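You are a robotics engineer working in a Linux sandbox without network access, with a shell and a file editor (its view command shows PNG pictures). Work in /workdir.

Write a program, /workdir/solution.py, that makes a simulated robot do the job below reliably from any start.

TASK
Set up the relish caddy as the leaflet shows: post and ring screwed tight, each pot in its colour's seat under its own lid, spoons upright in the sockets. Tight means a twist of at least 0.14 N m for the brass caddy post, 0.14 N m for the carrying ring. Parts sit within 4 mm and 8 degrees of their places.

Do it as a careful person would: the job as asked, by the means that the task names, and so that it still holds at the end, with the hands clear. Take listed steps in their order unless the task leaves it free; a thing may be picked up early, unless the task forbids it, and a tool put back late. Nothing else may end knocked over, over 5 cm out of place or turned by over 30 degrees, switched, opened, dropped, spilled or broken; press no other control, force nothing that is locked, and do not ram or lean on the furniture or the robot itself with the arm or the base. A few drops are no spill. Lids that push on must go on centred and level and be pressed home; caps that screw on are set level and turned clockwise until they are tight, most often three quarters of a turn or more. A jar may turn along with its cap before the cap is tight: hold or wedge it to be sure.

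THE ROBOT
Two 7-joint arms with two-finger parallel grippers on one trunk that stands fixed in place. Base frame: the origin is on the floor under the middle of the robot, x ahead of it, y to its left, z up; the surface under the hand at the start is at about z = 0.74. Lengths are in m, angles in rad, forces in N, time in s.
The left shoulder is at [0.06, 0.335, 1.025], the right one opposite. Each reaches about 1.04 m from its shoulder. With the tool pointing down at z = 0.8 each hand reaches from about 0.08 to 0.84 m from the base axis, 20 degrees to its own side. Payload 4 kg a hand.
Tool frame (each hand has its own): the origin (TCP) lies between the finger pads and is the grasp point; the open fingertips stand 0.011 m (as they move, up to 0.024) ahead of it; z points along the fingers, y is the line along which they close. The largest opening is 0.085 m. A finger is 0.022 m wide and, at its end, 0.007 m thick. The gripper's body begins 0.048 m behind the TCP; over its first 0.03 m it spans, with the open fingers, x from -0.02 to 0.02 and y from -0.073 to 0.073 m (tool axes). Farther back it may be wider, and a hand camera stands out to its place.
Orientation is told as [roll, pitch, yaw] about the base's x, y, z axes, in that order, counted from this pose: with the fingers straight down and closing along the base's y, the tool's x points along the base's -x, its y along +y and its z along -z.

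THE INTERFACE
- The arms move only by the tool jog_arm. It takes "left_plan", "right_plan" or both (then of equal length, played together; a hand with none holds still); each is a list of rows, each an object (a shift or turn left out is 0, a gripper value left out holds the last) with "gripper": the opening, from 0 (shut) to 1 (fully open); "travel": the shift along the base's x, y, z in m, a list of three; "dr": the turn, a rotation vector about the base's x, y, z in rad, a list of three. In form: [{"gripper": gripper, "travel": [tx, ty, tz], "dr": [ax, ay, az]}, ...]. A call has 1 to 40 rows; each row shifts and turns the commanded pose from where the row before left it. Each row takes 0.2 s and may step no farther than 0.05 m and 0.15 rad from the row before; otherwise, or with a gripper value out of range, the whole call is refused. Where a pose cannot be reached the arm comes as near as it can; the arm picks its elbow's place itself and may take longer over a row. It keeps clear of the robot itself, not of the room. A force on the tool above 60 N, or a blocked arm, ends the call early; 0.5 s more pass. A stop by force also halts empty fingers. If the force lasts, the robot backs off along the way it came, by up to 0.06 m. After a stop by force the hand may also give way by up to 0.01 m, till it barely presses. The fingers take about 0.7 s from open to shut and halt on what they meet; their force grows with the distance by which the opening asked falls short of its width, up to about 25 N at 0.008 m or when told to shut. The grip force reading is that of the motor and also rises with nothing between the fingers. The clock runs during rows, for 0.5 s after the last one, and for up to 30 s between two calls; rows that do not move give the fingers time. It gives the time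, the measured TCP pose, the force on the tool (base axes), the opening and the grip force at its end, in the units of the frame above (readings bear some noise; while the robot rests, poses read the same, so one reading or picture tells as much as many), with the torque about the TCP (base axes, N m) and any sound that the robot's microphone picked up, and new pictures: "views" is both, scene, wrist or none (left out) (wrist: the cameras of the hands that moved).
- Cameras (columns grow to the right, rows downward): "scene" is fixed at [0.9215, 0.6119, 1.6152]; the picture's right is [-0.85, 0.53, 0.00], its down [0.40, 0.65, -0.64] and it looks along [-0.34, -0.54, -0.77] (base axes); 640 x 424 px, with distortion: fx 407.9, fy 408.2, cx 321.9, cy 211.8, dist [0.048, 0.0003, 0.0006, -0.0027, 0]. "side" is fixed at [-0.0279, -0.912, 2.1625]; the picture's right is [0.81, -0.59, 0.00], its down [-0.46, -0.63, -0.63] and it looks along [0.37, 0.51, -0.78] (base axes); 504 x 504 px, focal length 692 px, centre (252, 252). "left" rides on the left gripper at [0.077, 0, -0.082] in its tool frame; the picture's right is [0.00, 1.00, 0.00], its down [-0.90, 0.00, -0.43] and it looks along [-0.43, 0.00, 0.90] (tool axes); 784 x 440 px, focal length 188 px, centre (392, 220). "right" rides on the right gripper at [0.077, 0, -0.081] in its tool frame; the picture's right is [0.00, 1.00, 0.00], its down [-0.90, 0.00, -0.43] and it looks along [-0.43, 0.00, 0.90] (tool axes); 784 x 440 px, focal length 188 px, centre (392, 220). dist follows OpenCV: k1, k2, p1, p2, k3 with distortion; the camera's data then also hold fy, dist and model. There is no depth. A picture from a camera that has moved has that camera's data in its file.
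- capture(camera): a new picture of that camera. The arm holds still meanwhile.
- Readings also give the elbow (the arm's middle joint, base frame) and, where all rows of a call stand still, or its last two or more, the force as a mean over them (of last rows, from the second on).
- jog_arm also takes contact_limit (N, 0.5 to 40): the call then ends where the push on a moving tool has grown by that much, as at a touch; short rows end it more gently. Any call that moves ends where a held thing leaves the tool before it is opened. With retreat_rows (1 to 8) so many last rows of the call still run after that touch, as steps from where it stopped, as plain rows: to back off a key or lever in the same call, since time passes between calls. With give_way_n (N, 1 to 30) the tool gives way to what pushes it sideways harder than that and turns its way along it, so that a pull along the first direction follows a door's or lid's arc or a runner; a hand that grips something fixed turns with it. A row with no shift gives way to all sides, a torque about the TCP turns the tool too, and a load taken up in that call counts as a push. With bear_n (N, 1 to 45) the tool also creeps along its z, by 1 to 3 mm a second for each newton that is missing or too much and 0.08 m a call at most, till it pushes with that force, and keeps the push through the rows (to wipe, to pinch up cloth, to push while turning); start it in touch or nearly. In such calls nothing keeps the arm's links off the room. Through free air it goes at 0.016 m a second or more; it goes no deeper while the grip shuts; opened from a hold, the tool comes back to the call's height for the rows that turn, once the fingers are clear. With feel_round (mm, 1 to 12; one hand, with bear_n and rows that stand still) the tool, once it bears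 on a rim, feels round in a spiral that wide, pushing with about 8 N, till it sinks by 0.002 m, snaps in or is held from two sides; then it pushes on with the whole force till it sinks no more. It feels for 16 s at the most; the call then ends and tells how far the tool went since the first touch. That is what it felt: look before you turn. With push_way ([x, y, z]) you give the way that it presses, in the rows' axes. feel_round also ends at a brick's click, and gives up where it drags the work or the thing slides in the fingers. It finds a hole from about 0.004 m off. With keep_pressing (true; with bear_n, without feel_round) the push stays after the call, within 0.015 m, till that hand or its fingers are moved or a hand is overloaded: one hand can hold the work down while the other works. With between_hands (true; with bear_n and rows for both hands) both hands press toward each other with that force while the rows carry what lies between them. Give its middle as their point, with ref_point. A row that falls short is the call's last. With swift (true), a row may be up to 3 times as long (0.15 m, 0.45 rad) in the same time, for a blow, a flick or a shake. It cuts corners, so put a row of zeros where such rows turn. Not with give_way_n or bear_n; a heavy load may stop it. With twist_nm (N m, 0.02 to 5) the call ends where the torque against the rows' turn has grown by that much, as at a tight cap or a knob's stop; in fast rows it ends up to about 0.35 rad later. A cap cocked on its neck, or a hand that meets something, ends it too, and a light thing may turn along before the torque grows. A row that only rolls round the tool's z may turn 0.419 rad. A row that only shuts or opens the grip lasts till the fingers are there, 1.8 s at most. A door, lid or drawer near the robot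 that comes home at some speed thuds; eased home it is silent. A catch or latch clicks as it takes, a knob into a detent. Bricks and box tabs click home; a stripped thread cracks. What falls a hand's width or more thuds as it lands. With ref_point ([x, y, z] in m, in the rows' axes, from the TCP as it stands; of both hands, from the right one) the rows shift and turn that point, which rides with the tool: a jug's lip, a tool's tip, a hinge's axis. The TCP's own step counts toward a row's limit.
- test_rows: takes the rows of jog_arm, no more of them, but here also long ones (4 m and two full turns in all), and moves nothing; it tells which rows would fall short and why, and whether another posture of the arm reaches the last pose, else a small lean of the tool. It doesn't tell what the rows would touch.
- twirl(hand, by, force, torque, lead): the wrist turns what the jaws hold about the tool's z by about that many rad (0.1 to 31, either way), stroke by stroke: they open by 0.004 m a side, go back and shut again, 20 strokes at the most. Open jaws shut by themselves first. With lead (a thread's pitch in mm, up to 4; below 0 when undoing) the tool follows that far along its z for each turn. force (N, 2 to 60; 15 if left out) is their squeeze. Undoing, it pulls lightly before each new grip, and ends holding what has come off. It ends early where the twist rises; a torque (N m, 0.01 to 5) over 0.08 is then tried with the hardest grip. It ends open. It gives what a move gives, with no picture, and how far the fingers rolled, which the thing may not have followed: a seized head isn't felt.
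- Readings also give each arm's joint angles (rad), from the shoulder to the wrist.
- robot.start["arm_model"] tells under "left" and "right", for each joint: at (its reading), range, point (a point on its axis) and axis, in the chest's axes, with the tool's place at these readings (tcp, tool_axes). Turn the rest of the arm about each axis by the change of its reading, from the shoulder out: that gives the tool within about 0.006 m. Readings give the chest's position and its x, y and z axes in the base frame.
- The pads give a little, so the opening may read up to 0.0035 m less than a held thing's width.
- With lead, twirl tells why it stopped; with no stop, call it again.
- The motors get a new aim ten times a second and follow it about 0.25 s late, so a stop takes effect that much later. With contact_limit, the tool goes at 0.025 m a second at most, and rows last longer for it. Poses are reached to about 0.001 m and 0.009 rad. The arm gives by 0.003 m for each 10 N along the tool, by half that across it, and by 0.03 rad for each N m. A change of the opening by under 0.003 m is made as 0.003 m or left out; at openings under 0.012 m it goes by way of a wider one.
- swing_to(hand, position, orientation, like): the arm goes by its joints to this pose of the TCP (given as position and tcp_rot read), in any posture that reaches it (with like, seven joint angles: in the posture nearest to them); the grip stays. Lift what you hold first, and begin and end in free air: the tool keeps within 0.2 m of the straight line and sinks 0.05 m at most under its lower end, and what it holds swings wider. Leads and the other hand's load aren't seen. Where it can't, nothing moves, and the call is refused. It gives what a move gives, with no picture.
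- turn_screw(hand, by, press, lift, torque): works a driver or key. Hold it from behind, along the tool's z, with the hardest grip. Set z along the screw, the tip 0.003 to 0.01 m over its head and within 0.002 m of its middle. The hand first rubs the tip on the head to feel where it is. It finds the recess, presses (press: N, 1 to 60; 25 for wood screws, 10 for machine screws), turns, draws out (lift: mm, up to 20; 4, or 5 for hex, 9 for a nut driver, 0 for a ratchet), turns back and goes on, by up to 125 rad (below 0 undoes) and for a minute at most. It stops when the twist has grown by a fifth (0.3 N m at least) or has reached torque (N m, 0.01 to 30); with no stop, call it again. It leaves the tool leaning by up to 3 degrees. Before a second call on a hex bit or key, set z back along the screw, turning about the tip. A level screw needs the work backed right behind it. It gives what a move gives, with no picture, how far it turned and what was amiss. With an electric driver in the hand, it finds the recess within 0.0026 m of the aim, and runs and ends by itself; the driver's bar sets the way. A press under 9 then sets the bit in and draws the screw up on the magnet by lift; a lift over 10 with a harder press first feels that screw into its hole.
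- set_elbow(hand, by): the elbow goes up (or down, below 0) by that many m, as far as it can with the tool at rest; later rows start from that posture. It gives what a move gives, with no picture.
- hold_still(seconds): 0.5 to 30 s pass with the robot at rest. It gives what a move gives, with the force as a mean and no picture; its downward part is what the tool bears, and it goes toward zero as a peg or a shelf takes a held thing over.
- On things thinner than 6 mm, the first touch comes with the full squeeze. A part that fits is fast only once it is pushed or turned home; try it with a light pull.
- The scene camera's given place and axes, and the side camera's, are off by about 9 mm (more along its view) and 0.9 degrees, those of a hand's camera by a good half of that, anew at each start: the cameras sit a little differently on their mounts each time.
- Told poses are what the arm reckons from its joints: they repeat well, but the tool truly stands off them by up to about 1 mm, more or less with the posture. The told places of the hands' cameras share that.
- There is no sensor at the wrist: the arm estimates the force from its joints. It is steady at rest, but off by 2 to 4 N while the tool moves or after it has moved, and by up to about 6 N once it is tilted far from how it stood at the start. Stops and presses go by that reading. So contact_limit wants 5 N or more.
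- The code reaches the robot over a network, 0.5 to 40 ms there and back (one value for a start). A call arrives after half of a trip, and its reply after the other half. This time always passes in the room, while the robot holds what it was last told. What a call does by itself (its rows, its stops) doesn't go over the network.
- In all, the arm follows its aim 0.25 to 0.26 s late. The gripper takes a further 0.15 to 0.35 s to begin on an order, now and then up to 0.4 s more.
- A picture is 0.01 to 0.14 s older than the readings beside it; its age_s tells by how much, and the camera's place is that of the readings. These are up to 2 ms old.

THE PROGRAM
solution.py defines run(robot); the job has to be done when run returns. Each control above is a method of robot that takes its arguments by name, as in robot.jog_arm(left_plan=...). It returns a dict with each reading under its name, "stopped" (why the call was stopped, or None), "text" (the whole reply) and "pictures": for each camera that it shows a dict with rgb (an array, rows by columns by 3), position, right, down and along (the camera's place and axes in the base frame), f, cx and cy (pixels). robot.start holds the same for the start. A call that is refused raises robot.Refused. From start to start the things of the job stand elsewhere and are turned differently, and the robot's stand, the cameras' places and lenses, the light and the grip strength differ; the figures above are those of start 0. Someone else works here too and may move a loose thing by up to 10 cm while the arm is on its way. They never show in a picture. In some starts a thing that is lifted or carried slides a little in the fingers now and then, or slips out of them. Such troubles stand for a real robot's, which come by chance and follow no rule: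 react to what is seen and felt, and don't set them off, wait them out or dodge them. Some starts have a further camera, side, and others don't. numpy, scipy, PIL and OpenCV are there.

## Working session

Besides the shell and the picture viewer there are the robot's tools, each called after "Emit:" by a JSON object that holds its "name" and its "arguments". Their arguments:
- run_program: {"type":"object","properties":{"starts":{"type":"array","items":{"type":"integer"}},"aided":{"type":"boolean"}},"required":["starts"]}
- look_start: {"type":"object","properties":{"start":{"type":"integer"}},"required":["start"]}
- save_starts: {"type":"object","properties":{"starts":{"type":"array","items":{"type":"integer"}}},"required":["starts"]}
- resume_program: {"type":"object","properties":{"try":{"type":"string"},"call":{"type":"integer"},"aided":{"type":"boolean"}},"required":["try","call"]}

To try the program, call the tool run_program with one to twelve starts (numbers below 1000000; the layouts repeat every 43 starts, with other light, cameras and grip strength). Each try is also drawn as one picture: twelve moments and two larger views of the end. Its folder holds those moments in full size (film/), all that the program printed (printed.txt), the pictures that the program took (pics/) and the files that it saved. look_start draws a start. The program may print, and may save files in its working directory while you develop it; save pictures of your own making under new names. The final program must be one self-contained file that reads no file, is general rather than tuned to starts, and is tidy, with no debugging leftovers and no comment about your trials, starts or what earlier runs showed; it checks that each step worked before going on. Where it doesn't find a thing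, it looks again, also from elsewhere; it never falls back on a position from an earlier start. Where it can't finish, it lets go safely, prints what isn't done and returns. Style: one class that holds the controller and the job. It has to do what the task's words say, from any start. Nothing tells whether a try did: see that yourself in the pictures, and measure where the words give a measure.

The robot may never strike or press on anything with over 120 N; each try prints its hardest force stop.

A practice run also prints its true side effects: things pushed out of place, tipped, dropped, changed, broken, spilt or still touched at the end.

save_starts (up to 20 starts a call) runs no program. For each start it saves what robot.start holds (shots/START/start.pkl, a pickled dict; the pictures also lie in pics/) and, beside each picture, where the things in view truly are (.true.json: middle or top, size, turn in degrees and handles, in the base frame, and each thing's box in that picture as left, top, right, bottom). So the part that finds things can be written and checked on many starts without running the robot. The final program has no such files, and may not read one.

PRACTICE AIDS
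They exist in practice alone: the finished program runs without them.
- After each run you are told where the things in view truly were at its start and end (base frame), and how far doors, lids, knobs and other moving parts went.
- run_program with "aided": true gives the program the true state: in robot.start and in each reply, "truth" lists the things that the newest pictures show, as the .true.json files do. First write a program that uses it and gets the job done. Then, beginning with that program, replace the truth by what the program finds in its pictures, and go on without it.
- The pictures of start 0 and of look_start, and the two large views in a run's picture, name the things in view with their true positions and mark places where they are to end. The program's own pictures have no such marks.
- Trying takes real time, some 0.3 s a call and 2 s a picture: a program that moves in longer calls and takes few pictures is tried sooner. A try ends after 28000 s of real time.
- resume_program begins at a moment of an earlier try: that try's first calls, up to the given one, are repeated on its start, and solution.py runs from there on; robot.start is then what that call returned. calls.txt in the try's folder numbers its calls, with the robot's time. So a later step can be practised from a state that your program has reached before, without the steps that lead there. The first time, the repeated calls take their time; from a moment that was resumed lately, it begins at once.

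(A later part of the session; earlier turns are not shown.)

View /workdir/tmp/a.png

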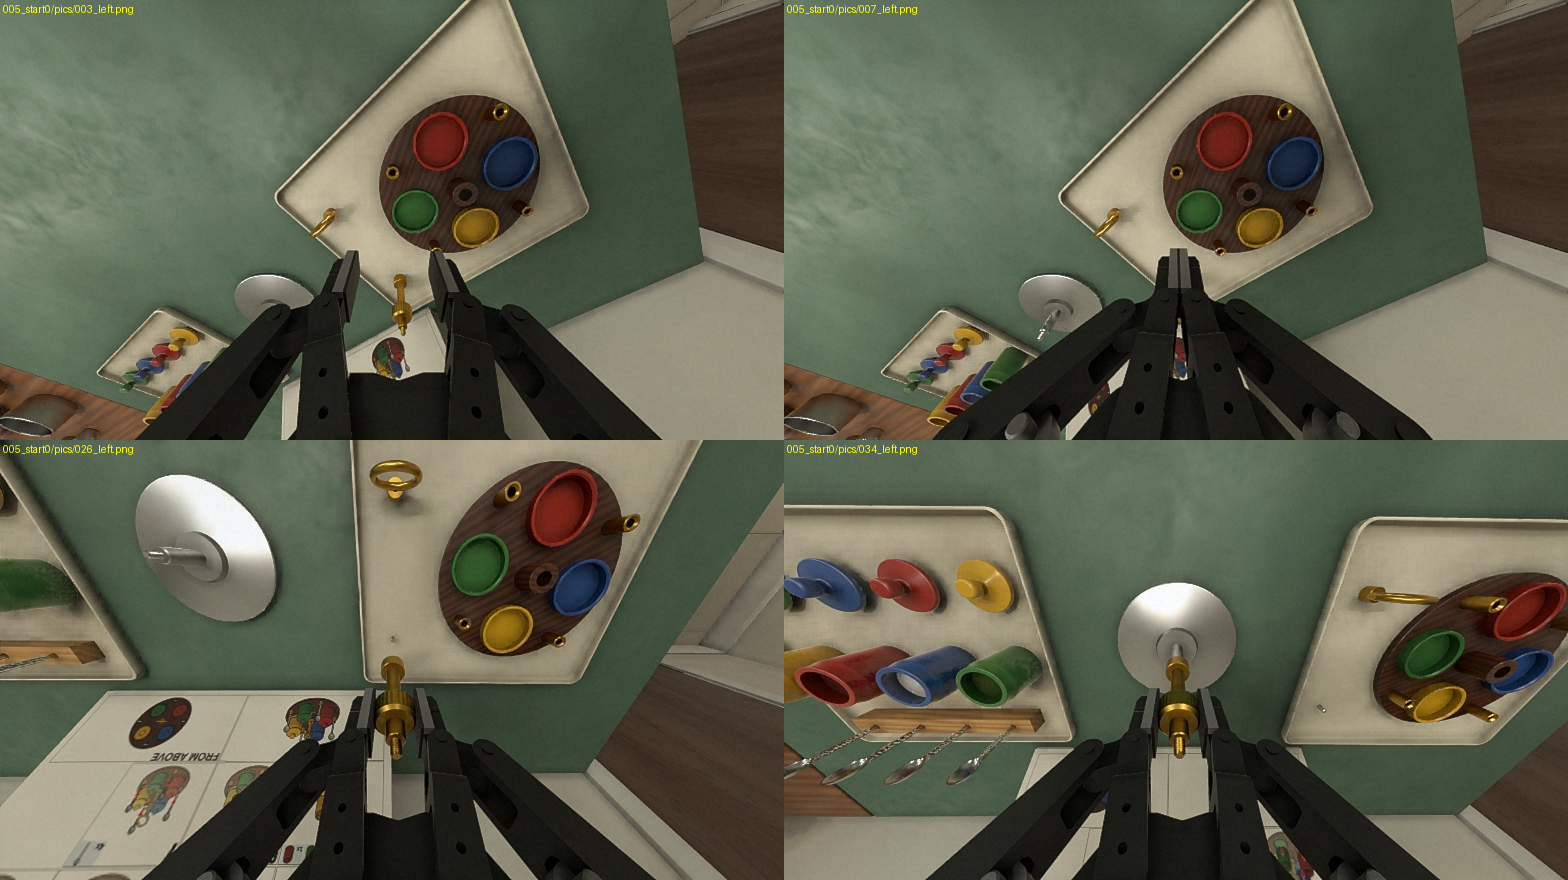

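```bash
cd /workdir
cat > tmp/base.py <<'E'
import numpy as np, pickle, json, time
from scipy.spatial.transform import Rotation as Rot
R0 = np.diag([-1.0, 1.0, -1.0])
def rmat(rpy): return Rot.from_euler('xyz', rpy).as_matrix() @ R0
def ori(yaw=0, pitch=0, roll=0): return rmat(np.radians([roll, pitch, yaw]))
class B:
    def __init__(s, robot):
        s.r = robot; s.last = robot.start; s.shots = []
        s.cmd = {h: s.pose(h) for h in ('left', 'right')}
    def pose(s, h): return np.array(s.last[h + '_position']), rmat(s.last[h + '_tcp_rot'])
    def go(s, h, p, R=None, step=0.04, g=None, **kw):
        p0, Ra = s.cmd[h]
        R = Ra if R is None else R
        d = np.array(p) - p0; w = Rot.from_matrix(R @ Ra.T).as_rotvec()
        n = int(max(1, np.ceil(np.linalg.norm(d) / step), np.ceil(np.linalg.norm(w) / 0.13)))
        row = {'travel': list(map(float, d / n)), 'dr': list(map(float, w / n))}
        if g is not None: row['gripper'] = g
        return s.jog(h, [row] * n, **kw)
    def jog(s, h, rows, **kw):
        while rows:
            part, rows = rows[:40], rows[40:]
            s.last = s.r.jog_arm(**{h + '_plan': part}, **kw)
            p, R = s.cmd[h]
            for r in part: p = p + r.get('travel', [0, 0, 0]); R = Rot.from_rotvec(r.get('dr', [0, 0, 0])).as_matrix() @ R
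            s.cmd[h] = (p, R)
            if s.last['stopped'] or 'out of reach' in s.last['text'] or 'bear_n' in kw:
                s.cmd[h] = s.pose(h)
                if 'out of reach' in s.last['text']: s.txt()
                break
        return s.last
    def exact(s, h, p, R, n=3):
        for k in range(n):
            q, Q = s.pose(h); e = np.array(p) - q; w = Rot.from_matrix(R @ Q.T).as_rotvec()
            print('      err', np.round(e * 1000, 1), np.round(w * 1000))
            if k == n - 1 or (np.abs(e).max() < 0.00025 and np.abs(w).max() < 0.004): break
            s.jog(h, [{'travel': list(map(float, e)), 'dr': list(map(float, w))}])
    def snap(s, cam, tag=''):
        r = s.r.capture(camera=cam)
        pic = dict(r['pictures'][cam]); pic['tag'] = tag; pic['cam'] = cam
        pic['read'] = {k: v for k, v in s.last.items() if k not in ('pictures',)}
        pic['truth'] = r.get('truth')
        s.shots.append(pic); return pic
    def tr(s, n, cam='side'):
        for t in s.snap(cam)['truth']:
            if any(k in t['name'] for k in n): print('    >', t['name'], t['centre'], t['yaw'], t['tilt'], t['foot_top_z'])
    def txt(s): print('   |', ' | '.join(l for l in s.last['text'].split('\n') if not l.startswith(('left_', 'right_', 'chest', 'time_s'))))
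    def save(s): pickle.dump(s.shots, open('shots.pkl', 'wb'))
    def show(s, h, tag=''):
        L = s.last
        print(tag, 't', L['time_s'], 'p', L[h + '_position'], 'r', L[h + '_tcp_rot'], 'F', L[h + '_wrist_force'], 'T', L[h + '_torque'], 'o', L[h + '_opening'], 'gf', L[h + '_finger_force'], 'q7', L[h + '_joint angles'][6], 'STOP' if L['stopped'] else '')
E
cat tmp/base.py > solution.py; cat >> solution.py <<'E'
def run(robot):
    b = B(robot); L='left'; t0=time.time()
    Y=ori(35)
    b.go(L,[0.671,0.398,0.86],Y,g=0.55); b.go(L,[0.671,0.398,0.779],Y,step=0.015); b.exact(L,[0.671,0.398,0.779],Y); b.show(L,'at hub'); b.snap(L,'hub open')
    b.jog(L,[{'gripper':0}]); b.show(L,'shut')
    b.go(L,[0.671,0.398,0.89],Y,step=0.015); b.show(L,'lift'); b.snap(L,'tt held')
    b.go(L,[0.654,0.047,0.89],Y,step=0.03); b.go(L,[0.654,0.047,0.848],Y,step=0.015); b.exact(L,[0.654,0.047,0.848],Y); b.show(L,'over');b.tr(['foot','turn'])
    b.go(L,[0.654,0.047,0.785],Y,step=0.005,contact_limit=8); b.show(L,'down'); b.txt(); b.tr(['foot','turn'],L)
    b.jog(L,[{'gripper':0.55}]); b.show(L,'open')
    b.go(L,[0.654,0.047,0.90],Y,step=0.02);b.tr(['foot','turn'],L)
    Y=ori(20)
    b.go(L,[0.745,0.247,0.88],Y); b.go(L,[0.745,0.247,0.822],Y,step=0.015);b.exact(L,[0.745,0.247,0.822],Y); b.show(L,'at post'); b.snap(L,'post open')
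    b.jog(L,[{'gripper':0}]); b.show(L,'shut')
    b.go(L,[0.745,0.247,0.90],Y,step=0.015); b.show(L,'lift'); b.snap(L,'post held')
    b.go(L,[0.654,0.047,0.90],Y,step=0.03)
    for k in range(10): b.jog(L,[{'dr':[0,0,0.4]}]) if 0 else 0
    b.jog(L,[{'dr':[0,0,0.4]}]*12); b.show(L,'wound'); b.txt(); Y=b.cmd[L][1]
    b.go(L,[0.654,0.047,0.889],Y,step=0.01); b.exact(L,[0.654,0.047,0.889],Y); b.show(L,'over');b.tr(['foot','post'],L)
    b.go(L,[0.654,0.047,0.865],Y,step=0.002,contact_limit=6); b.show(L,'down'); b.tr(['foot','post'],L)
    for k in range(7):
        b.jog(L,[{'dr':[0,0,-0.2],'travel':[0,0,-0.2/6283]}]*24,twist_nm=0.2); b.show(L,'turn'); st=b.last['stopped']; b.tr(['foot','post','turn'],L)
        if st: b.txt(); break
        b.jog(L,[{'gripper':0.45}]); b.jog(L,[{'dr':[0,0,0.4]}]*12); b.show(L,'   back'); b.jog(L,[{'gripper':0}]); b.show(L,'   shut')
    print(time.time()-t0)
    b.save()
E
```

```text
(no output)
```

Emit:
{"name": "run_program", "arguments": {"starts": [0], "aided": true}}

```text
start 0: the program ran to its end; ended at 100 s after 56 calls; force stops 0; side effects: cd post is still touched; picture: runs/006_start0/film.png
truly, at the start (base frame, m): caddy foot middle [0.654, 0.047, 0.773], turned -12.0 degrees; caddy turntable middle [0.671, 0.398, 0.761], turned -55.0 degrees; red relish pot middle [0.68, -0.298, 0.771], turned -90.0 degrees; red pot lid middle [0.59, -0.222, 0.759], turned -90.0 degrees; green relish pot middle [0.68, -0.146, 0.771], turned -90.0 degrees; green pot lid middle [0.59, -0.374, 0.759], turned -90.0 degrees; yellow relish pot middle [0.68, -0.374, 0.771], turned -90.0 degrees; yellow pot lid middle [0.59, -0.146, 0.759], turned -90.0 degrees; blue relish pot middle [0.68, -0.222,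 0.771], turned -90.0 degrees; blue pot lid middle [0.59, -0.298, 0.759], turned -90.0 degrees; relish spoon middle [0.762, -0.17, 0.793], turned -90.0 degrees; relish spoon middle [0.762, -0.23, 0.793], turned -90.0 degrees; relish spoon middle [0.762, -0.29, 0.793], turned -90.0 degrees; relish spoon middle [0.762, -0.35, 0.793], turned -90.0 degrees; brass caddy post middle [0.745, 0.247, 0.791], turned -90.0 degrees; carrying ring middle [0.595, 0.248, 0.771], turned -90.0 degrees
truly, at the end (base frame, m): caddy foot middle [0.654, 0.047, 0.773], turned -12.0 degrees; caddy turntable middle [0.655, 0.047, 0.777], turned -56.0 degrees; red relish pot middle [0.68, -0.298, 0.771], turned -90.0 degrees; red pot lid middle [0.59, -0.222, 0.759], turned -90.0 degrees; green relish pot middle [0.68, -0.146, 0.771], turned -90.0 degrees; green pot lid middle [0.59, -0.374, 0.759], turned -90.0 degrees; yellow relish pot middle [0.68, -0.374, 0.771], turned -90.0 degrees; yellow pot lid middle [0.59, -0.146, 0.759], turned -90.0 degrees; blue relish pot middle [0.68, -0.222, 0.771], turned -90.0 degrees; blue pot lid middle [0.59, -0.298, 0.759], turned -90.0 degrees; relish spoon middle [0.762, -0.17, 0.793], turned -90.0 degrees; relish spoon middle [0.762, -0.23, 0.793], turned -90.0 degrees; relish spoon middle [0.762, -0.29, 0.793], turned -90.0 degrees; relish spoon middle [0.762, -0.35, 0.793], turned -90.0 degrees; brass caddy post middle [0.654, 0.047, 0.844], turned 74.0 degrees; carrying ring middle [0.595, 0.248, 0.771], turned -90.0 degrees
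 0.0379 gf 0.1 q7 -2.091 
   shut t 54.3 p [0.654, 0.0468, 0.878] r [0.002, 0.002, -1.129] F [-0.8, -0.4, 1.8] T [-0.02, 0.02, -0.12] o 0.0259 gf 24.8 q7 -2.093 
turn t 60.4 p [0.6539, 0.0466, 0.8774] r [0.001, 0.0, 0.351] F [-0.1, -2.8, 2.0] T [0.34, 0.13, -0.15] o 0.0259 gf 24.9 q7 2.431 
    > caddy foot [0.654, 0.047, 0.773] -12.0 0 [0.74, 0.807]
    > caddy turntable [0.655, 0.047, 0.777] -56.0 0 [0.76, 0.795]
    > brass caddy post [0.654, 0.047, 0.846] -5.0 0 [0.799, 0.893]
   back t 67.3 p [0.6539, 0.0469, 0.8779] r [0.005, -0.002, -1.131] F [-1.5, -1.4, 3.0] T [0.04, -0.1, -0.26] o 0.0379 gf 0.2 q7 -2.054 
   shut t 68.6 p [0.6539, 0.0468, 0.8777] r [0.005, -0.002, -1.133] F [-0.6, -2.2, 2.4] T [0.25, -0.01, -0.16] o 0.0257 gf 24.7 q7 -2.053 
turn t 75.5 p [0.6538, 0.0465, 0.8769] r [0.003, -0.001, 0.351] F [-0.7, -0.3, 2.6] T [-0.03, -0.15, -0.31] o 0.0257 gf 25.1 q7 2.482 
    > caddy foot [0.654, 0.047, 0.773] -12.0 0 [0.74, 0.807]
    > caddy turntable [0.655, 0.047, 0.777] -56.0 0 [0.76, 0.795]
    > brass caddy post [0.654, 0.047, 0.845] 80.0 0 [0.798, 0.892]
   back t 81.8 p [0.654, 0.0474, 0.878] r [0.0, -0.003, -1.129] F [-0.7, -0.1, 1.7] T [-0.08, -0.09, -0.03] o 0.0379 gf 0.1 q7 -2.053 
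   shut t 83.1 p [0.6539, 0.0468, 0.8777] r [0.002, -0.003, -1.129] F [-0.4, -1.3, 3.6] T [0.17, 0.08, -0.05] o 0.0257 gf 24.6 q7 -2.054 
turn t 89.2 p [0.6541, 0.0466, 0.8771] r [0.0, -0.004, 0.349] F [-1.8, -1.2, -1.0] T [0.15, -0.27, -0.1] o 0.0257 gf 25.1 q7 2.499 
    > caddy foot [0.654, 0.047, 0.773] -12.0 0 [0.74, 0.807]
    > caddy turntable [0.655, 0.047, 0.777] -56.0 0 [0.76, 0.795]
    > brass caddy post [0.654, 0.047, 0.844] 165.0 0 [0.797, 0.891]
   back t 96.2 p [0.6537, 0.0461, 0.8775] r [0.005, -0.005, -1.129] F [-1.6, 0.7, 1.2] T [-0.05, -0.34, -0.23] o 0.0379 gf 0.2 q7 -2.047 
   shut t 97.3 p [0.654, 0.0468, 0.8779] r [0.003, -0.005, -1.129] F [-2.3, -0.4, 2.5] T [-0.12, -0.03, -0.21] o 0.0259 gf 24.3 q7 -2.046 
turn t 100.0 p [0.6542, 0.0468, 0.8777] r [0.004, -0.002, -2.711] F [0.1, -0.8, 1.0] T [0.09, 0.08, -0.23] o 0.0259 gf 24.4 q7 -0.524 STOP
    > caddy foot [0.654, 0.047, 0.773] -12.0 0 [0.74, 0.807]
    > caddy turntable [0.655, 0.047, 0.777] -56.0 0 [0.76, 0.795]
    > brass caddy post [0.654, 0.047, 0.844] 74.0 0 [0.797, 0.891]
   | left joints allow a turn about the tool's z of: [3.84, -2.618] | stopped in row 9 (left hand): the torque grew by the amount asked; the commanded pose is now the measured one
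114.60683584213257
```

```bash
cd /workdir; cat $(ls -d runs/* | tail -1)/printed.txt | head -48 | cut -c1-230
```

```text
      err [ 0.3  0.6 -0.6] [0. 0. 2.]
      err [-0.4 -0.7  0.6] [0. 0. 2.]
      err [ 0.4  0.5 -0.7] [0. 0. 2.]
at hub t 5.5 p [0.6706, 0.3975, 0.7797] r [0.0, 0.0, 0.609] F [-0.2, -1.4, 1.3] T [0.25, -0.08, -0.13] o 0.0473 gf 0.1 q7 2.407 
shut t 7.3 p [0.6706, 0.3975, 0.7798] r [0.0, 0.0, 0.616] F [-0.6, -0.5, 0.9] T [0.06, -0.28, -0.1] o 0.0281 gf 25.3 q7 2.402 
lift t 9.4 p [0.6707, 0.3973, 0.8913] r [-0.002, 0.0, 0.607] F [-0.1, -1.7, -2.4] T [0.0, 0.04, -0.14] o 0.0281 gf 24.8 q7 2.445 
      err [-0.2 -0.6 -0.6] [2. 1. 4.]
      err [0.8 0.6 0.1] [ 0.  0. -5.]
      err [ 0.2 -0.5  0.3] [0. 0. 4.]
over t 14.9 p [0.6538, 0.0475, 0.8477] r [0.0, 0.0, 0.607] F [0.3, -0.2, -1.3] T [0.03, 0.02, -0.11] o 0.0281 gf 24.5 q7 1.925 
    > caddy foot [0.654, 0.047, 0.773] -12.0 0 [0.74, 0.807]
    > caddy turntable [0.654, 0.048, 0.829] -56.0 0 [0.812, 0.847]
down t 18.0 p [0.654, 0.0468, 0.7954] r [-0.002, 0.002, 0.607] F [-1.7, -2.2, -0.6] T [0.12, -0.03, -0.12] o 0.0281 gf 24.5 q7 1.909 STOP
   | left joints allow a turn about the tool's z of: [1.222, -5.585] | stopped in row 13 (left hand): the force on the tool changed by as much as was asked; the commanded pose now lies on the row's line, as far along as the tool g
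    > caddy foot [0.654, 0.047, 0.773] -12.0 0 [0.74, 0.807]
    > caddy turntable [0.654, 0.047, 0.778] -56.0 0 [0.76, 0.795]
open t 19.3 p [0.6545, 0.0475, 0.7957] r [-0.002, 0.002, 0.607] F [-0.6, 0.1, 1.1] T [-0.19, -0.12, -0.16] o 0.0468 gf 0.0 q7 1.911 
    > caddy foot [0.654, 0.047, 0.773] -12.0 0 [0.74, 0.807]
    > caddy turntable [0.654, 0.047, 0.777] -56.0 0 [0.76, 0.795]
      err [0.4 0.4 0.5] [-1.  2. -3.]
      err [-0.5 -0.4 -0.4] [-1.  3. -3.]
      err [ 0.1  0.3 -0.2] [-1.  3. -3.]
at post t 27.1 p [0.7449, 0.2467, 0.8222] r [0.0, -0.003, 0.352] F [-0.5, 0.5, 1.1] T [-0.2, -0.03, 0.02] o 0.0468 gf 0.1 q7 2.524 
shut t 28.4 p [0.7452, 0.2471, 0.8223] r [0.002, 0.002, 0.347] F [1.1, -2.3, -0.1] T [0.26, 0.2, -0.2] o 0.0259 gf 24.3 q7 2.534 
lift t 30.1 p [0.7455, 0.2468, 0.9005] r [0.0, 0.002, 0.356] F [1.0, -1.9, 0.7] T [0.18, 0.18, -0.26] o 0.0259 gf 24.2 q7 2.564 
wound t 37.1 p [0.6543, 0.0471, 0.9006] r [0.002, -0.002, -1.126] F [-0.6, -2.6, 0.3] T [0.27, 0.09, -0.3] o 0.0259 gf 25.2 q7 -2.108 
   | left joints allow a turn about the tool's z of: [5.585, -1.047]
      err [ 0.3  0.4 -0.4] [ 3.  4. -3.]
      err [-0.4 -0.5  0.2] [-3. -6. -5.]
      err [-0.1  0.  -0.6] [3. 3. 5.]
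over t 39.4 p [0.6541, 0.047, 0.8896] r [0.002, -0.004, -1.139] F [-1.2, -1.5, -0.8] T [0.19, -0.11, -0.39] o 0.0259 gf 24.9 q7 -2.087 
    > caddy foot [0.654, 0.047, 0.773] -12.0 0 [0.74, 0.807]
    > brass caddy post [0.654, 0.047, 0.858] -176.0 0 [0.811, 0.906]
down t 41.6 p [0.654, 0.0467, 0.878] r [0.002, -0.004, -1.131] F [-1.3, 0.0, 2.4] T [-0.29, -0.11, -0.13] o 0.0259 gf 24.9 q7 -2.089 STOP
    > caddy foot [0.654, 0.047, 0.773] -12.0 0 [0.74, 0.807]
    > brass caddy post [0.654, 0.047, 0.847] -175.0 0 [0.8, 0.894]
turn t 47.0 p [0.6541, 0.0466, 0.8775] r [0.0, -0.002, 0.353] F [-1.9, -2.6, -2.1] T [0.04, -0.17, -0.2] o 0.0259 gf 24.9 q7 2.409 
    > caddy foot [0.654, 0.047, 0.773] -12.0 0 [0.74, 0.807]
    > caddy turntable [0.655, 0.047, 0.777] -56.0 0 [0.76, 0.795]
    > brass caddy post [0.654, 0.047, 0.846] -90.0 0 [0.799, 0.893]
   back t 53.2 p [0.6543, 0.047, 0.8777] r [0.002, 0.0, -1.129] F [-1.0, -1.7, 0.7] T [0.03, -0.02, -0.14] o 0.0379 gf 0.1 q7 -2.091 
   shut t 54.3 p [0.654, 0.0468, 0.878] r [0.002, 0.002, -1.129] F [-0.8, -0.4, 1.8] T [-0.02, 0.02, -0.12] o 0.0259 gf 24.8 q7 -2.093 
turn t 60.4 p [0.6539, 0.0466, 0.8774] r [0.001, 0.0, 0.351] F [-0.1, -2.8, 2.0] T [0.34, 0.13, -0.15] o 0.0259 gf 24.9 q7 2.431 
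    > caddy foot [0.654, 0.047, 0.773] -12.0 0 [0.74, 0.807]
    > caddy turntable [0.655, 0.047, 0.777] -56.0 0 [0.76, 0.795]
    > brass caddy post [0.654, 0.047, 0.846] -5.0 0 [0.799, 0.893]
   back t 67.3 p [0.6539, 0.0469, 0.8779] r [0.005, -0.002, -1.131] F [-1.5, -1.4, 3.0] T [0.04, -0.1, -0.26] o 0.0379 gf 0.2 q7 -2.054 
   shut t 68.6 p [0.6539, 0.0468, 0.8777] r [0.005, -0.002, -1.133] F [-0.6, -2.2, 2.4] T [0.25, -0.01, -0.16] o 0.0257 gf 24.7 q7 -2.053 
```

```bash
cd /workdir; tail -5 runs/006_start0/calls.txt; cat tmp/base.py > solution.py; cat >> solution.py <<'E'
def run(robot):
    b = B(robot); L='left'; t0=time.time()
    b.show(L,'begin')
    for k in range(26):
        b.jog(L,[{'dr':[0,0,-0.06]},{},{},{}]); b.show(L,'step'); 
        if 'sound' in b.last['text']: b.txt()
        if k%3==2: b.tr(['foot','post'],L)
    b.txt()
    b.save()
E
```

```text
52 91.0 s jog_arm
53 96.2 s jog_arm
54 97.3 s jog_arm
55 100.0 s jog_arm
56 100.0 s capture
```

Emit:
{"name": "resume_program", "arguments": {"try": "006_start0", "call": 56, "aided": true}}

```text
start 0: the program ran to its end; ended at 134 s after 34 calls; force stops 0; side effects: cd post is still touched; picture: runs/007_start0/film.png
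truly, at the start (base frame, m): caddy foot middle [0.654, 0.047, 0.773], turned -12.0 degrees; caddy turntable middle [0.671, 0.398, 0.761], turned -55.0 degrees; red relish pot middle [0.68, -0.298, 0.771], turned -90.0 degrees; red pot lid middle [0.59, -0.222, 0.759], turned -90.0 degrees; green relish pot middle [0.68, -0.146, 0.771], turned -90.0 degrees; green pot lid middle [0.59, -0.374, 0.759], turned -90.0 degrees; yellow relish pot middle [0.68, -0.374, 0.771], turned -90.0 degrees; yellow pot lid middle [0.59, -0.146, 0.759], turned -90.0 degrees; blue relish pot middle [0.68, -0.222, 0.771], turned -90.0 degrees; blue pot lid middle [0.59, -0.298, 0.759], turned -90.0 degrees; relish spoon middle [0.762, -0.17, 0.793], turned -90.0 degrees; relish spoon middle [0.762, -0.23, 0.793], turned -90.0 degrees; relish spoon middle [0.762, -0.29, 0.793], turned -90.0 degrees; relish spoon middle [0.762, -0.35, 0.793], turned -90.0 degrees; brass caddy post middle [0.745, 0.247, 0.791], turned -90.0 degrees; carrying ring middle [0.595, 0.248, 0.771], turned -90.0 degrees
truly, at the end (base frame, m): caddy foot middle [0.654, 0.047, 0.773], turned -12.0 degrees; caddy turntable middle [0.655, 0.047, 0.777], turned -56.0 degrees; red relish pot middle [0.68, -0.298, 0.771], turned -90.0 degrees; red pot lid middle [0.59, -0.222, 0.759], turned -90.0 degrees; green relish pot middle [0.68, -0.146, 0.771], turned -90.0 degrees; green pot lid middle [0.59, -0.374, 0.759], turned -90.0 degrees; yellow relish pot middle [0.68, -0.374, 0.771], turned -90.0 degrees; yellow pot lid middle [0.59, -0.146, 0.759], turned -90.0 degrees; blue relish pot middle [0.68, -0.222, 0.771], turned -90.0 degrees; blue pot lid middle [0.59, -0.298, 0.759], turned -90.0 degrees; relish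 spoon middle [0.762, -0.17, 0.793], turned -90.0 degrees; relish spoon middle [0.762, -0.23, 0.793], turned -90.0 degrees; relish spoon middle [0.762, -0.29, 0.793], turned -90.0 degrees; relish spoon middle [0.762, -0.35, 0.793], turned -90.0 degrees; brass caddy post middle [0.654, 0.047, 0.844], turned -15.0 degrees; carrying ring middle [0.595, 0.248, 0.771], turned -90.0 degrees
y post [0.654, 0.047, 0.844] 33.0 0 [0.797, 0.891]
step t 117.0 p [0.6543, 0.0466, 0.8775] r [0.004, -0.002, 2.796] F [-0.1, -1.1, 1.1] T [0.15, 0.09, -0.26] o 0.0259 gf 24.8 q7 0.213 
step t 118.3 p [0.6543, 0.0466, 0.8775] r [0.003, -0.001, 2.733] F [-1.3, -1.3, 0.8] T [0.13, -0.23, -0.15] o 0.0259 gf 25.5 q7 0.272 
step t 119.6 p [0.6543, 0.0466, 0.8775] r [0.004, -0.002, 2.676] F [-1.4, -0.7, 1.3] T [0.03, -0.16, -0.2] o 0.0259 gf 25.1 q7 0.326 
    > caddy foot [0.654, 0.047, 0.773] -12.0 0 [0.74, 0.807]
    > brass caddy post [0.654, 0.047, 0.844] 23.0 0 [0.797, 0.891]
step t 120.9 p [0.6543, 0.0466, 0.8774] r [0.004, -0.002, 2.616] F [0.6, -0.2, 2.0] T [-0.1, 0.08, -0.25] o 0.0259 gf 24.7 q7 0.38 
step t 122.2 p [0.6543, 0.0466, 0.8774] r [0.004, -0.002, 2.557] F [-0.3, -1.8, 2.3] T [0.24, -0.07, -0.1] o 0.0259 gf 25.2 q7 0.436 
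step t 123.5 p [0.6543, 0.0466, 0.8774] r [0.003, -0.002, 2.498] F [-0.2, 0.6, 2.1] T [-0.05, 0.03, -0.13] o 0.0259 gf 24.4 q7 0.49 
    > caddy foot [0.654, 0.047, 0.773] -12.0 0 [0.74, 0.807]
    > brass caddy post [0.654, 0.047, 0.844] 13.0 0 [0.797, 0.891]
step t 124.9 p [0.6543, 0.0466, 0.8774] r [0.004, -0.002, 2.437] F [0.7, -1.0, 1.7] T [0.18, 0.11, -0.17] o 0.0259 gf 25.0 q7 0.548 
step t 126.2 p [0.6543, 0.0466, 0.8774] r [0.004, -0.002, 2.377] F [-0.7, -1.0, 0.4] T [0.13, 0.05, -0.09] o 0.0259 gf 25.0 q7 0.602 
step t 127.5 p [0.6543, 0.0466, 0.8774] r [0.004, -0.002, 2.318] F [0.3, -1.0, 1.8] T [0.05, 0.19, -0.18] o 0.0259 gf 25.0 q7 0.658 
    > caddy foot [0.654, 0.047, 0.773] -12.0 0 [0.74, 0.807]
    > brass caddy post [0.654, 0.047, 0.844] 2.0 0 [0.797, 0.891]
step t 128.8 p [0.6543, 0.0466, 0.8774] r [0.004, -0.002, 2.257] F [0.2, -0.7, 1.5] T [-0.16, 0.13, -0.38] o 0.0259 gf 24.6 q7 0.716 
step t 130.1 p [0.6543, 0.0465, 0.8774] r [0.004, -0.002, 2.194] F [0.6, -0.6, 0.8] T [0.16, 0.01, -0.15] o 0.0259 gf 24.9 q7 0.773 
step t 131.4 p [0.6543, 0.0465, 0.8774] r [0.003, -0.002, 2.134] F [0.6, -1.2, 1.4] T [-0.04, 0.25, -0.01] o 0.0259 gf 25.1 q7 0.838 
    > caddy foot [0.654, 0.047, 0.773] -12.0 0 [0.74, 0.807]
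    > brass caddy post [0.654, 0.047, 0.844] -8.0 0 [0.797, 0.891]
step t 132.7 p [0.6543, 0.0465, 0.8774] r [0.004, -0.001, 2.073] F [0.9, -2.1, 2.8] T [0.11, 0.21, -0.11] o 0.0259 gf 25.1 q7 0.895 
step t 134.0 p [0.6543, 0.0465, 0.8774] r [0.003, -0.002, 2.016] F [0.1, -1.1, 0.5] T [0.23, 0.03, -0.12] o 0.0259 gf 25.2 q7 0.949 
   | left joints allow a turn about the tool's z of: [2.269, -4.189]
```

```bash
cd /workdir; cat $(ls -d runs/* | tail -1)/printed.txt | cut -c1-230 | sed 's/p \[[^]]*\]//' | head -32
```

```text
begin t 100.0  r [0.004, -0.002, -2.71] F [0.1, -0.8, 1.0] T [0.09, 0.08, -0.23] o 0.0259 gf 25.0 q7 -0.524 
step t 101.3  r [0.004, -0.002, -2.77] F [-0.5, -2.2, 2.0] T [0.28, -0.01, -0.02] o 0.0259 gf 24.7 q7 -0.468 
step t 102.7  r [0.003, -0.002, -2.831] F [0.7, -1.9, 2.6] T [0.05, 0.2, -0.27] o 0.0259 gf 25.1 q7 -0.41 
step t 104.0  r [0.003, -0.001, -2.883] F [0.7, -1.2, -0.2] T [0.28, 0.2, -0.11] o 0.0259 gf 24.9 q7 -0.361 
    > caddy foot [0.654, 0.047, 0.773] -12.0 0 [0.74, 0.807]
    > brass caddy post [0.654, 0.047, 0.844] 64.0 0 [0.797, 0.891]
step t 105.3  r [0.004, -0.002, -2.946] F [-0.5, -1.7, 1.1] T [0.16, 0.1, -0.21] o 0.0259 gf 25.0 q7 -0.302 
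step t 106.6  r [0.004, -0.002, -3.007] F [-1.9, -0.6, 0.3] T [-0.08, -0.12, -0.25] o 0.0259 gf 25.0 q7 -0.244 
step t 107.9  r [0.003, -0.002, -3.068] F [-0.4, 0.4, 2.2] T [-0.22, 0.16, -0.03] o 0.0259 gf 24.2 q7 -0.187 
    > caddy foot [0.654, 0.047, 0.773] -12.0 0 [0.74, 0.807]
    > brass caddy post [0.654, 0.047, 0.844] 54.0 0 [0.797, 0.891]
step t 109.2  r [0.004, -0.002, -3.126] F [0.4, -0.4, 2.0] T [0.14, 0.13, 0.07] o 0.0259 gf 25.0 q7 -0.133 
step t 110.5  r [0.003, -0.002, 3.094] F [0.5, 0.0, 1.6] T [-0.05, 0.24, 0.17] o 0.0259 gf 24.7 q7 -0.075 
step t 111.8  r [0.004, -0.002, 3.034] F [0.3, -2.2, 1.9] T [0.25, -0.07, -0.11] o 0.0259 gf 24.8 q7 -0.017 
    > caddy foot [0.654, 0.047, 0.773] -12.0 0 [0.74, 0.807]
    > brass caddy post [0.654, 0.047, 0.844] 43.0 0 [0.797, 0.891]
step t 113.1  r [0.004, -0.002, 2.974] F [-2.3, -0.6, 1.3] T [-0.04, -0.16, -0.09] o 0.0259 gf 24.7 q7 0.038 
step t 114.4  r [0.004, -0.002, 2.913] F [-0.4, 0.2, 0.8] T [-0.01, 0.01, -0.04] o 0.0259 gf 24.8 q7 0.094 
step t 115.7  r [0.003, -0.002, 2.857] F [0.2, -1.8, 2.2] T [0.19, -0.01, -0.17] o 0.0259 gf 24.8 q7 0.155 
    > caddy foot [0.654, 0.047, 0.773] -12.0 0 [0.74, 0.807]
    > brass caddy post [0.654, 0.047, 0.844] 33.0 0 [0.797, 0.891]
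step t 117.0  r [0.004, -0.002, 2.796] F [-0.1, -1.1, 1.1] T [0.15, 0.09, -0.26] o 0.0259 gf 24.8 q7 0.213 
step t 118.3  r [0.003, -0.001, 2.733] F [-1.3, -1.3, 0.8] T [0.13, -0.23, -0.15] o 0.0259 gf 25.5 q7 0.272 
step t 119.6  r [0.004, -0.002, 2.676] F [-1.4, -0.7, 1.3] T [0.03, -0.16, -0.2] o 0.0259 gf 25.1 q7 0.326 
    > caddy foot [0.654, 0.047, 0.773] -12.0 0 [0.74, 0.807]
    > brass caddy post [0.654, 0.047, 0.844] 23.0 0 [0.797, 0.891]
step t 120.9  r [0.004, -0.002, 2.616] F [0.6, -0.2, 2.0] T [-0.1, 0.08, -0.25] o 0.0259 gf 24.7 q7 0.38 
step t 122.2  r [0.004, -0.002, 2.557] F [-0.3, -1.8, 2.3] T [0.24, -0.07, -0.1] o 0.0259 gf 25.2 q7 0.436 
step t 123.5  r [0.003, -0.002, 2.498] F [-0.2, 0.6, 2.1] T [-0.05, 0.03, -0.13] o 0.0259 gf 24.4 q7 0.49 
    > caddy foot [0.654, 0.047, 0.773] -12.0 0 [0.74, 0.807]
    > brass caddy post [0.654, 0.047, 0.844] 13.0 0 [0.797, 0.891]
step t 124.9  r [0.004, -0.002, 2.437] F [0.7, -1.0, 1.7] T [0.18, 0.11, -0.17] o 0.0259 gf 25.0 q7 0.548 
```

```bash
cd /workdir; ls runs
tail -3 runs/007_start0/calls.txt
cat tmp/base.py > solution.py; cat >> solution.py <<'E'
def run(robot):
    b = B(robot); L='left'; t0=time.time()
    b.show(L,'begin')
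    b.jog(L,[{'gripper':0.45}]); b.jog(L,[{'dr':[0,0,0.4]}]*4); b.jog(L,[{'gripper':0}]); b.jog(L,[{'dr':[0,0,-0.2]}]*7); b.tr(['foot','post'],L)
    b.jog(L,[{'gripper':0.45}]); b.jog(L,[{'dr':[0,0,0.4]}]*6); b.jog(L,[{'gripper':0}])
    for k in range(30):
        b.jog(L,[{'dr':[0,0,-0.12]}]); b.last=robot.hold_still(seconds=1.0); b.show(L,'step'); 
        if 'sound' in b.last['text'] or k==0: b.txt()
        if k%3==2: b.tr(['foot','post'],L)
    b.txt()
    b.save()
E
```

```text
004_start0
005_start0
006_start0
007_start0
88 131.4 s capture
89 132.7 s jog_arm
90 134.0 s jog_arm
```

Emit:
{"name": "resume_program", "arguments": {"try": "006_start0", "call": 56, "aided": true}}

```text
start 0: the program ran to its end; ended at 179 s after 78 calls; force stops 0; side effects: cd post is still touched; picture: runs/008_start0/film.png
truly, at the start (base frame, m): caddy foot middle [0.654, 0.047, 0.773], turned -12.0 degrees; caddy turntable middle [0.671, 0.398, 0.761], turned -55.0 degrees; red relish pot middle [0.68, -0.298, 0.771], turned -90.0 degrees; red pot lid middle [0.59, -0.222, 0.759], turned -90.0 degrees; green relish pot middle [0.68, -0.146, 0.771], turned -90.0 degrees; green pot lid middle [0.59, -0.374, 0.759], turned -90.0 degrees; yellow relish pot middle [0.68, -0.374, 0.771], turned -90.0 degrees; yellow pot lid middle [0.59, -0.146, 0.759], turned -90.0 degrees; blue relish pot middle [0.68, -0.222, 0.771], turned -90.0 degrees; blue pot lid middle [0.59, -0.298, 0.759], turned -90.0 degrees; relish spoon middle [0.762, -0.17, 0.793], turned -90.0 degrees; relish spoon middle [0.762, -0.23, 0.793], turned -90.0 degrees; relish spoon middle [0.762, -0.29, 0.793], turned -90.0 degrees; relish spoon middle [0.762, -0.35, 0.793],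 turned -90.0 degrees; brass caddy post middle [0.745, 0.247, 0.791], turned -90.0 degrees; carrying ring middle [0.595, 0.248, 0.771], turned -90.0 degrees
truly, at the end (base frame, m): caddy turntable middle [0.655, 0.047, 0.777], turned -56.0 degrees; red relish pot middle [0.68, -0.298, 0.771], turned -90.0 degrees; red pot lid middle [0.59, -0.222, 0.759], turned -90.0 degrees; green relish pot middle [0.68, -0.146, 0.771], turned -90.0 degrees; green pot lid middle [0.59, -0.374, 0.759], turned -90.0 degrees; yellow relish pot middle [0.68, -0.374, 0.771], turned -90.0 degrees; yellow pot lid middle [0.59, -0.146, 0.759], turned -90.0 degrees; blue relish pot middle [0.68, -0.222, 0.771], turned -90.0 degrees; blue pot lid middle [0.59, -0.298, 0.759], turned -90.0 degrees; relish spoon middle [0.762, -0.17, 0.793], turned -90.0 degrees; relish spoon middle [0.762, -0.23, 0.793], turned -90.0 degrees; relish spoon middle [0.762, -0.29, 0.793], turned -90.0 degrees; relish spoon middle [0.762, -0.35, 0.793], turned -90.0 degrees; brass caddy post middle [0.654, 0.047, 0.843], turned -176.0 degrees; carrying ring middle [0.595, 0.248, 0.771], turned -90.0 degrees; leaflet middle [0.925, 0.035, 0.873], turned -90.0 degrees
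0466, 0.8773] r [0.002, 0.0, -1.908] F [-0.1, -1.0, 2.3] T [0.23, -0.06, -0.24] o 0.0259 gf 25.2 q7 -1.264 
    > brass caddy post [0.654, 0.047, 0.843] -109.0 0 [0.796, 0.89]
step t 147.2 p [0.6538, 0.0466, 0.8773] r [0.002, 0.0, -2.03] F [0.3, -2.3, 1.4] T [0.25, 0.09, 0.03] o 0.0259 gf 24.8 q7 -1.14 
step t 149.4 p [0.6538, 0.0466, 0.8773] r [0.002, 0.0, -2.145] F [0.1, -2.0, 2.6] T [0.43, -0.19, -0.27] o 0.0259 gf 24.9 q7 -1.03 
step t 152.4 p [0.6538, 0.0466, 0.8773] r [0.0, 0.0, -2.269] F [-0.8, -1.9, -2.0] T [0.34, -0.09, -0.06] o 0.0259 gf 25.1 q7 -0.909 
    > brass caddy post [0.654, 0.047, 0.843] -130.0 0 [0.796, 0.89]
step t 154.6 p [0.6539, 0.0467, 0.8771] r [0.0, 0.0, -2.386] F [0.2, -1.3, -2.0] T [0.2, 0.06, -0.22] o 0.0259 gf 25.2 q7 -0.798 
step t 156.8 p [0.6539, 0.0467, 0.8771] r [0.0, 0.0, -2.51] F [-0.1, -0.8, -1.6] T [-0.02, 0.11, -0.23] o 0.0259 gf 24.3 q7 -0.672 
step t 159.0 p [0.6539, 0.0467, 0.8771] r [0.0, 0.0, -2.63] F [-1.2, 0.2, -1.6] T [-0.02, 0.1, -0.05] o 0.0259 gf 25.2 q7 -0.557 
    > brass caddy post [0.654, 0.047, 0.843] -151.0 0 [0.796, 0.89]
step t 161.2 p [0.6539, 0.0468, 0.8771] r [0.002, 0.0, -2.747] F [-1.2, -1.0, -2.2] T [0.05, -0.1, -0.18] o 0.0259 gf 24.9 q7 -0.445 
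step t 163.4 p [0.6539, 0.0468, 0.8771] r [0.002, 0.0, -2.864] F [-1.8, 0.2, -1.7] T [-0.14, -0.25, 0.08] o 0.0259 gf 24.7 q7 -0.333 
step t 165.6 p [0.6541, 0.0468, 0.8771] r [0.0, -0.002, -2.986] F [0.2, -1.9, -1.8] T [0.17, 0.05, 0.11] o 0.0259 gf 24.5 q7 -0.213 
    > brass caddy post [0.654, 0.047, 0.843] -170.0 0 [0.796, 0.89]
step t 167.8 p [0.6541, 0.0468, 0.8775] r [0.0, -0.002, -3.11] F [1.5, -3.3, -1.0] T [0.3, 0.4, -0.14] o 0.0257 gf 24.5 q7 -0.096 
step t 170.0 p [0.6543, 0.0468, 0.8776] r [0.004, -0.005, 3.058] F [-0.5, -3.1, 0.1] T [0.39, 0.04, -0.12] o 0.0257 gf 24.6 q7 0.014 
step t 172.2 p [0.6543, 0.0466, 0.8778] r [0.002, -0.005, 2.943] F [0.9, -0.1, 1.6] T [-0.02, 0.12, 0.2] o 0.0257 gf 24.9 q7 0.12 
    > brass caddy post [0.654, 0.047, 0.843] -176.0 0 [0.796, 0.89]
step t 174.5 p [0.6545, 0.0465, 0.8779] r [0.0, -0.004, 2.817] F [1.2, -0.1, 0.4] T [-0.15, -0.1, -0.01] o 0.0259 gf 24.5 q7 0.248 
step t 176.7 p [0.6538, 0.0467, 0.878] r [0.001, -0.003, 2.698] F [0.0, -1.1, 0.2] T [0.05, 0.18, -0.03] o 0.0257 gf 24.8 q7 0.363 
step t 178.9 p [0.6538, 0.0468, 0.8782] r [0.0, -0.003, 2.585] F [-0.7, -2.1, 0.6] T [0.11, -0.2, 0.15] o 0.0257 gf 24.7 q7 0.469 
    > brass caddy post [0.654, 0.047, 0.843] -176.0 0 [0.796, 0.89]
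   |
```

```bash
cd /workdir; cat $(ls -d runs/* | tail -1)/printed.txt | cut -c1-230 | sed 's/p \[[^]]*\]//' | head -36
```

```text
begin t 100.0  r [0.003, -0.002, -2.71] F [0.1, -0.8, 1.0] T [0.09, 0.08, -0.23] o 0.0259 gf 24.9 q7 -0.524 
    > brass caddy post [0.654, 0.047, 0.844] -6.0 0 [0.797, 0.891]
step t 114.1  r [0.002, 0.002, -0.231] F [-1.0, -1.2, 2.2] T [0.1, -0.15, -0.11] o 0.0259 gf 24.7 q7 -2.911 
   | 
step t 116.3  r [0.002, 0.001, -0.342] F [0.1, -1.9, 1.7] T [0.13, 0.15, -0.1] o 0.0259 gf 24.4 q7 -2.801 
step t 118.5  r [0.002, 0.001, -0.464] F [0.2, -1.1, 0.5] T [0.08, -0.01, -0.24] o 0.0259 gf 25.1 q7 -2.683 
    > brass caddy post [0.654, 0.047, 0.844] -27.0 0 [0.797, 0.891]
step t 120.7  r [0.0, 0.0, -0.588] F [-1.9, -1.0, 0.8] T [0.19, -0.18, -0.23] o 0.0259 gf 25.4 q7 -2.555 
step t 122.9  r [0.0, 0.0, -0.705] F [-0.5, -0.7, 0.3] T [0.11, -0.05, -0.25] o 0.0259 gf 25.0 q7 -2.442 
step t 125.1  r [0.0, 0.0, -0.829] F [-1.5, -1.3, 2.3] T [0.07, -0.29, -0.25] o 0.0259 gf 25.2 q7 -2.321 
    > brass caddy post [0.654, 0.047, 0.843] -48.0 0 [0.796, 0.89]
step t 127.4  r [0.0, 0.0, -0.944] F [0.4, -1.2, 0.7] T [0.11, 0.16, -0.18] o 0.0259 gf 24.6 q7 -2.21 
step t 129.6  r [0.0, 0.0, -1.071] F [0.2, -1.0, 1.7] T [0.14, 0.13, -0.17] o 0.0259 gf 24.5 q7 -2.08 
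step t 131.8  r [0.0, 0.0, -1.191] F [0.2, -1.5, 0.5] T [0.19, 0.05, -0.2] o 0.0259 gf 25.0 q7 -1.965 
    > brass caddy post [0.654, 0.047, 0.843] -68.0 0 [0.796, 0.89]
step t 134.0  r [0.0, 0.0, -1.305] F [-0.1, -1.3, 0.6] T [0.21, -0.07, -0.07] o 0.0259 gf 24.7 q7 -1.854 
step t 136.2  r [0.0, 0.0, -1.427] F [-0.8, -1.2, 1.8] T [0.27, -0.16, -0.01] o 0.0259 gf 24.3 q7 -1.735 
step t 138.4  r [0.002, 0.0, -1.55] F [0.8, -1.2, 2.0] T [0.01, 0.12, -0.08] o 0.0259 gf 25.2 q7 -1.611 
    > brass caddy post [0.654, 0.047, 0.843] -89.0 0 [0.796, 0.89]
step t 140.6  r [0.0, 0.0, -1.668] F [-0.5, -1.3, 1.5] T [0.14, 0.03, -0.24] o 0.0259 gf 24.5 q7 -1.496 
step t 142.8  r [0.0, 0.0, -1.787] F [-1.4, -2.3, -0.1] T [0.25, -0.02, -0.12] o 0.0259 gf 24.8 q7 -1.379 
step t 145.0  r [0.002, 0.0, -1.908] F [-0.1, -1.0, 2.3] T [0.23, -0.06, -0.24] o 0.0259 gf 25.2 q7 -1.264 
    > brass caddy post [0.654, 0.047, 0.843] -109.0 0 [0.796, 0.89]
step t 147.2  r [0.002, 0.0, -2.03] F [0.3, -2.3, 1.4] T [0.25, 0.09, 0.03] o 0.0259 gf 24.8 q7 -1.14 
step t 149.4  r [0.002, 0.0, -2.145] F [0.1, -2.0, 2.6] T [0.43, -0.19, -0.27] o 0.0259 gf 24.9 q7 -1.03 
step t 152.4  r [0.0, 0.0, -2.269] F [-0.8, -1.9, -2.0] T [0.34, -0.09, -0.06] o 0.0259 gf 25.1 q7 -0.909 
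    > brass caddy post [0.654, 0.047, 0.843] -130.0 0 [0.796, 0.89]
step t 154.6  r [0.0, 0.0, -2.386] F [0.2, -1.3, -2.0] T [0.2, 0.06, -0.22] o 0.0259 gf 25.2 q7 -0.798 
step t 156.8  r [0.0, 0.0, -2.51] F [-0.1, -0.8, -1.6] T [-0.02, 0.11, -0.23] o 0.0259 gf 24.3 q7 -0.672 
step t 159.0  r [0.0, 0.0, -2.63] F [-1.2, 0.2, -1.6] T [-0.02, 0.1, -0.05] o 0.0259 gf 25.2 q7 -0.557 
    > brass caddy post [0.654, 0.047, 0.843] -151.0 0 [0.796, 0.89]
step t 161.2  r [0.002, 0.0, -2.747] F [-1.2, -1.0, -2.2] T [0.05, -0.1, -0.18] o 0.0259 gf 24.9 q7 -0.445 
step t 163.4  r [0.002, 0.0, -2.864] F [-1.8, 0.2, -1.7] T [-0.14, -0.25, 0.08] o 0.0259 gf 24.7 q7 -0.333 
step t 165.6  r [0.0, -0.002, -2.986] F [0.2, -1.9, -1.8] T [0.17, 0.05, 0.11] o 0.0259 gf 24.5 q7 -0.213 
    > brass caddy post [0.654, 0.047, 0.843] -170.0 0 [0.796, 0.89]
step t 167.8  r [0.0, -0.002, -3.11] F [1.5, -3.3, -1.0] T [0.3, 0.4, -0.14] o 0.0257 gf 24.5 q7 -0.096 
```

```bash
cd /workdir; tail -2 runs/008_start0/calls.txt
cat tmp/base.py > solution.py; cat >> solution.py <<'E'
def run(robot):
    b = B(robot); L='left'; t0=time.time()
    b.show(L,'begin')
    b.jog(L,[{'gripper':0.45}]); b.jog(L,[{'travel':[0,0,-0.004]}])
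    for tq,f in((0.16,25),(0.25,60),(0.5,60)):
        b.last=robot.twirl(hand=L,by=1.5,force=f,torque=tq,lead=1.0); b.cmd[L]=b.pose(L); b.show(L,'twirl'); b.txt(); b.tr(['foot','post','turnt'])
    b.go(L,[0.654,0.047,0.96],None,step=0.02,g=0.45)
    yaw=np.degrees(b.last['left_tcp_rot'][2])%360
    b.jog(L,[{'dr':[0,0,float(np.radians(90-yaw)/12)]}]*12); Y=ori(90)
    b.go(L,[0.595,0.248,0.96],Y); b.go(L,[0.595,0.248,0.85],Y); b.snap(L,'ring over'); b.go(L,[0.595,0.248,0.793],Y,step=0.01); b.show(L,'at ring'); b.snap(L,'ring open')
    b.jog(L,[{'gripper':0}]); b.show(L,'shut')
    b.go(L,[0.595,0.248,0.86],Y,step=0.01); b.show(L,'lift'); b.tr(['ring'],L)
    b.go(L,[0.595,0.248,0.955],Y); b.go(L,[0.654,0.047,0.955],Y,step=0.03); b.jog(L,[{'dr':[0,0,0.3927]}]*8); Y=b.cmd[L][1]
    b.go(L,[0.654,0.047,0.943],Y,step=0.005); b.show(L,'over'); b.tr(['ring','post'],L)
    b.go(L,[0.654,0.047,0.925],Y,step=0.002,contact_limit=6); b.show(L,'down'); b.tr(['ring','post'],L)
    for k in range(5):
        b.jog(L,[{'dr':[0,0,-0.1963]}]*16); b.show(L,'turn'); b.tr(['ring','post','turnt'],L)
        b.jog(L,[{'gripper':0.65,'travel':[0,0,-0.0005]}]); b.jog(L,[{'dr':[0,0,0.3927]}]*8); b.jog(L,[{'gripper':0}]); b.show(L,'   shut')
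    print(time.time()-t0)
    b.save()
E
```

```text
133 178.9 s hold_still
134 178.9 s capture
```

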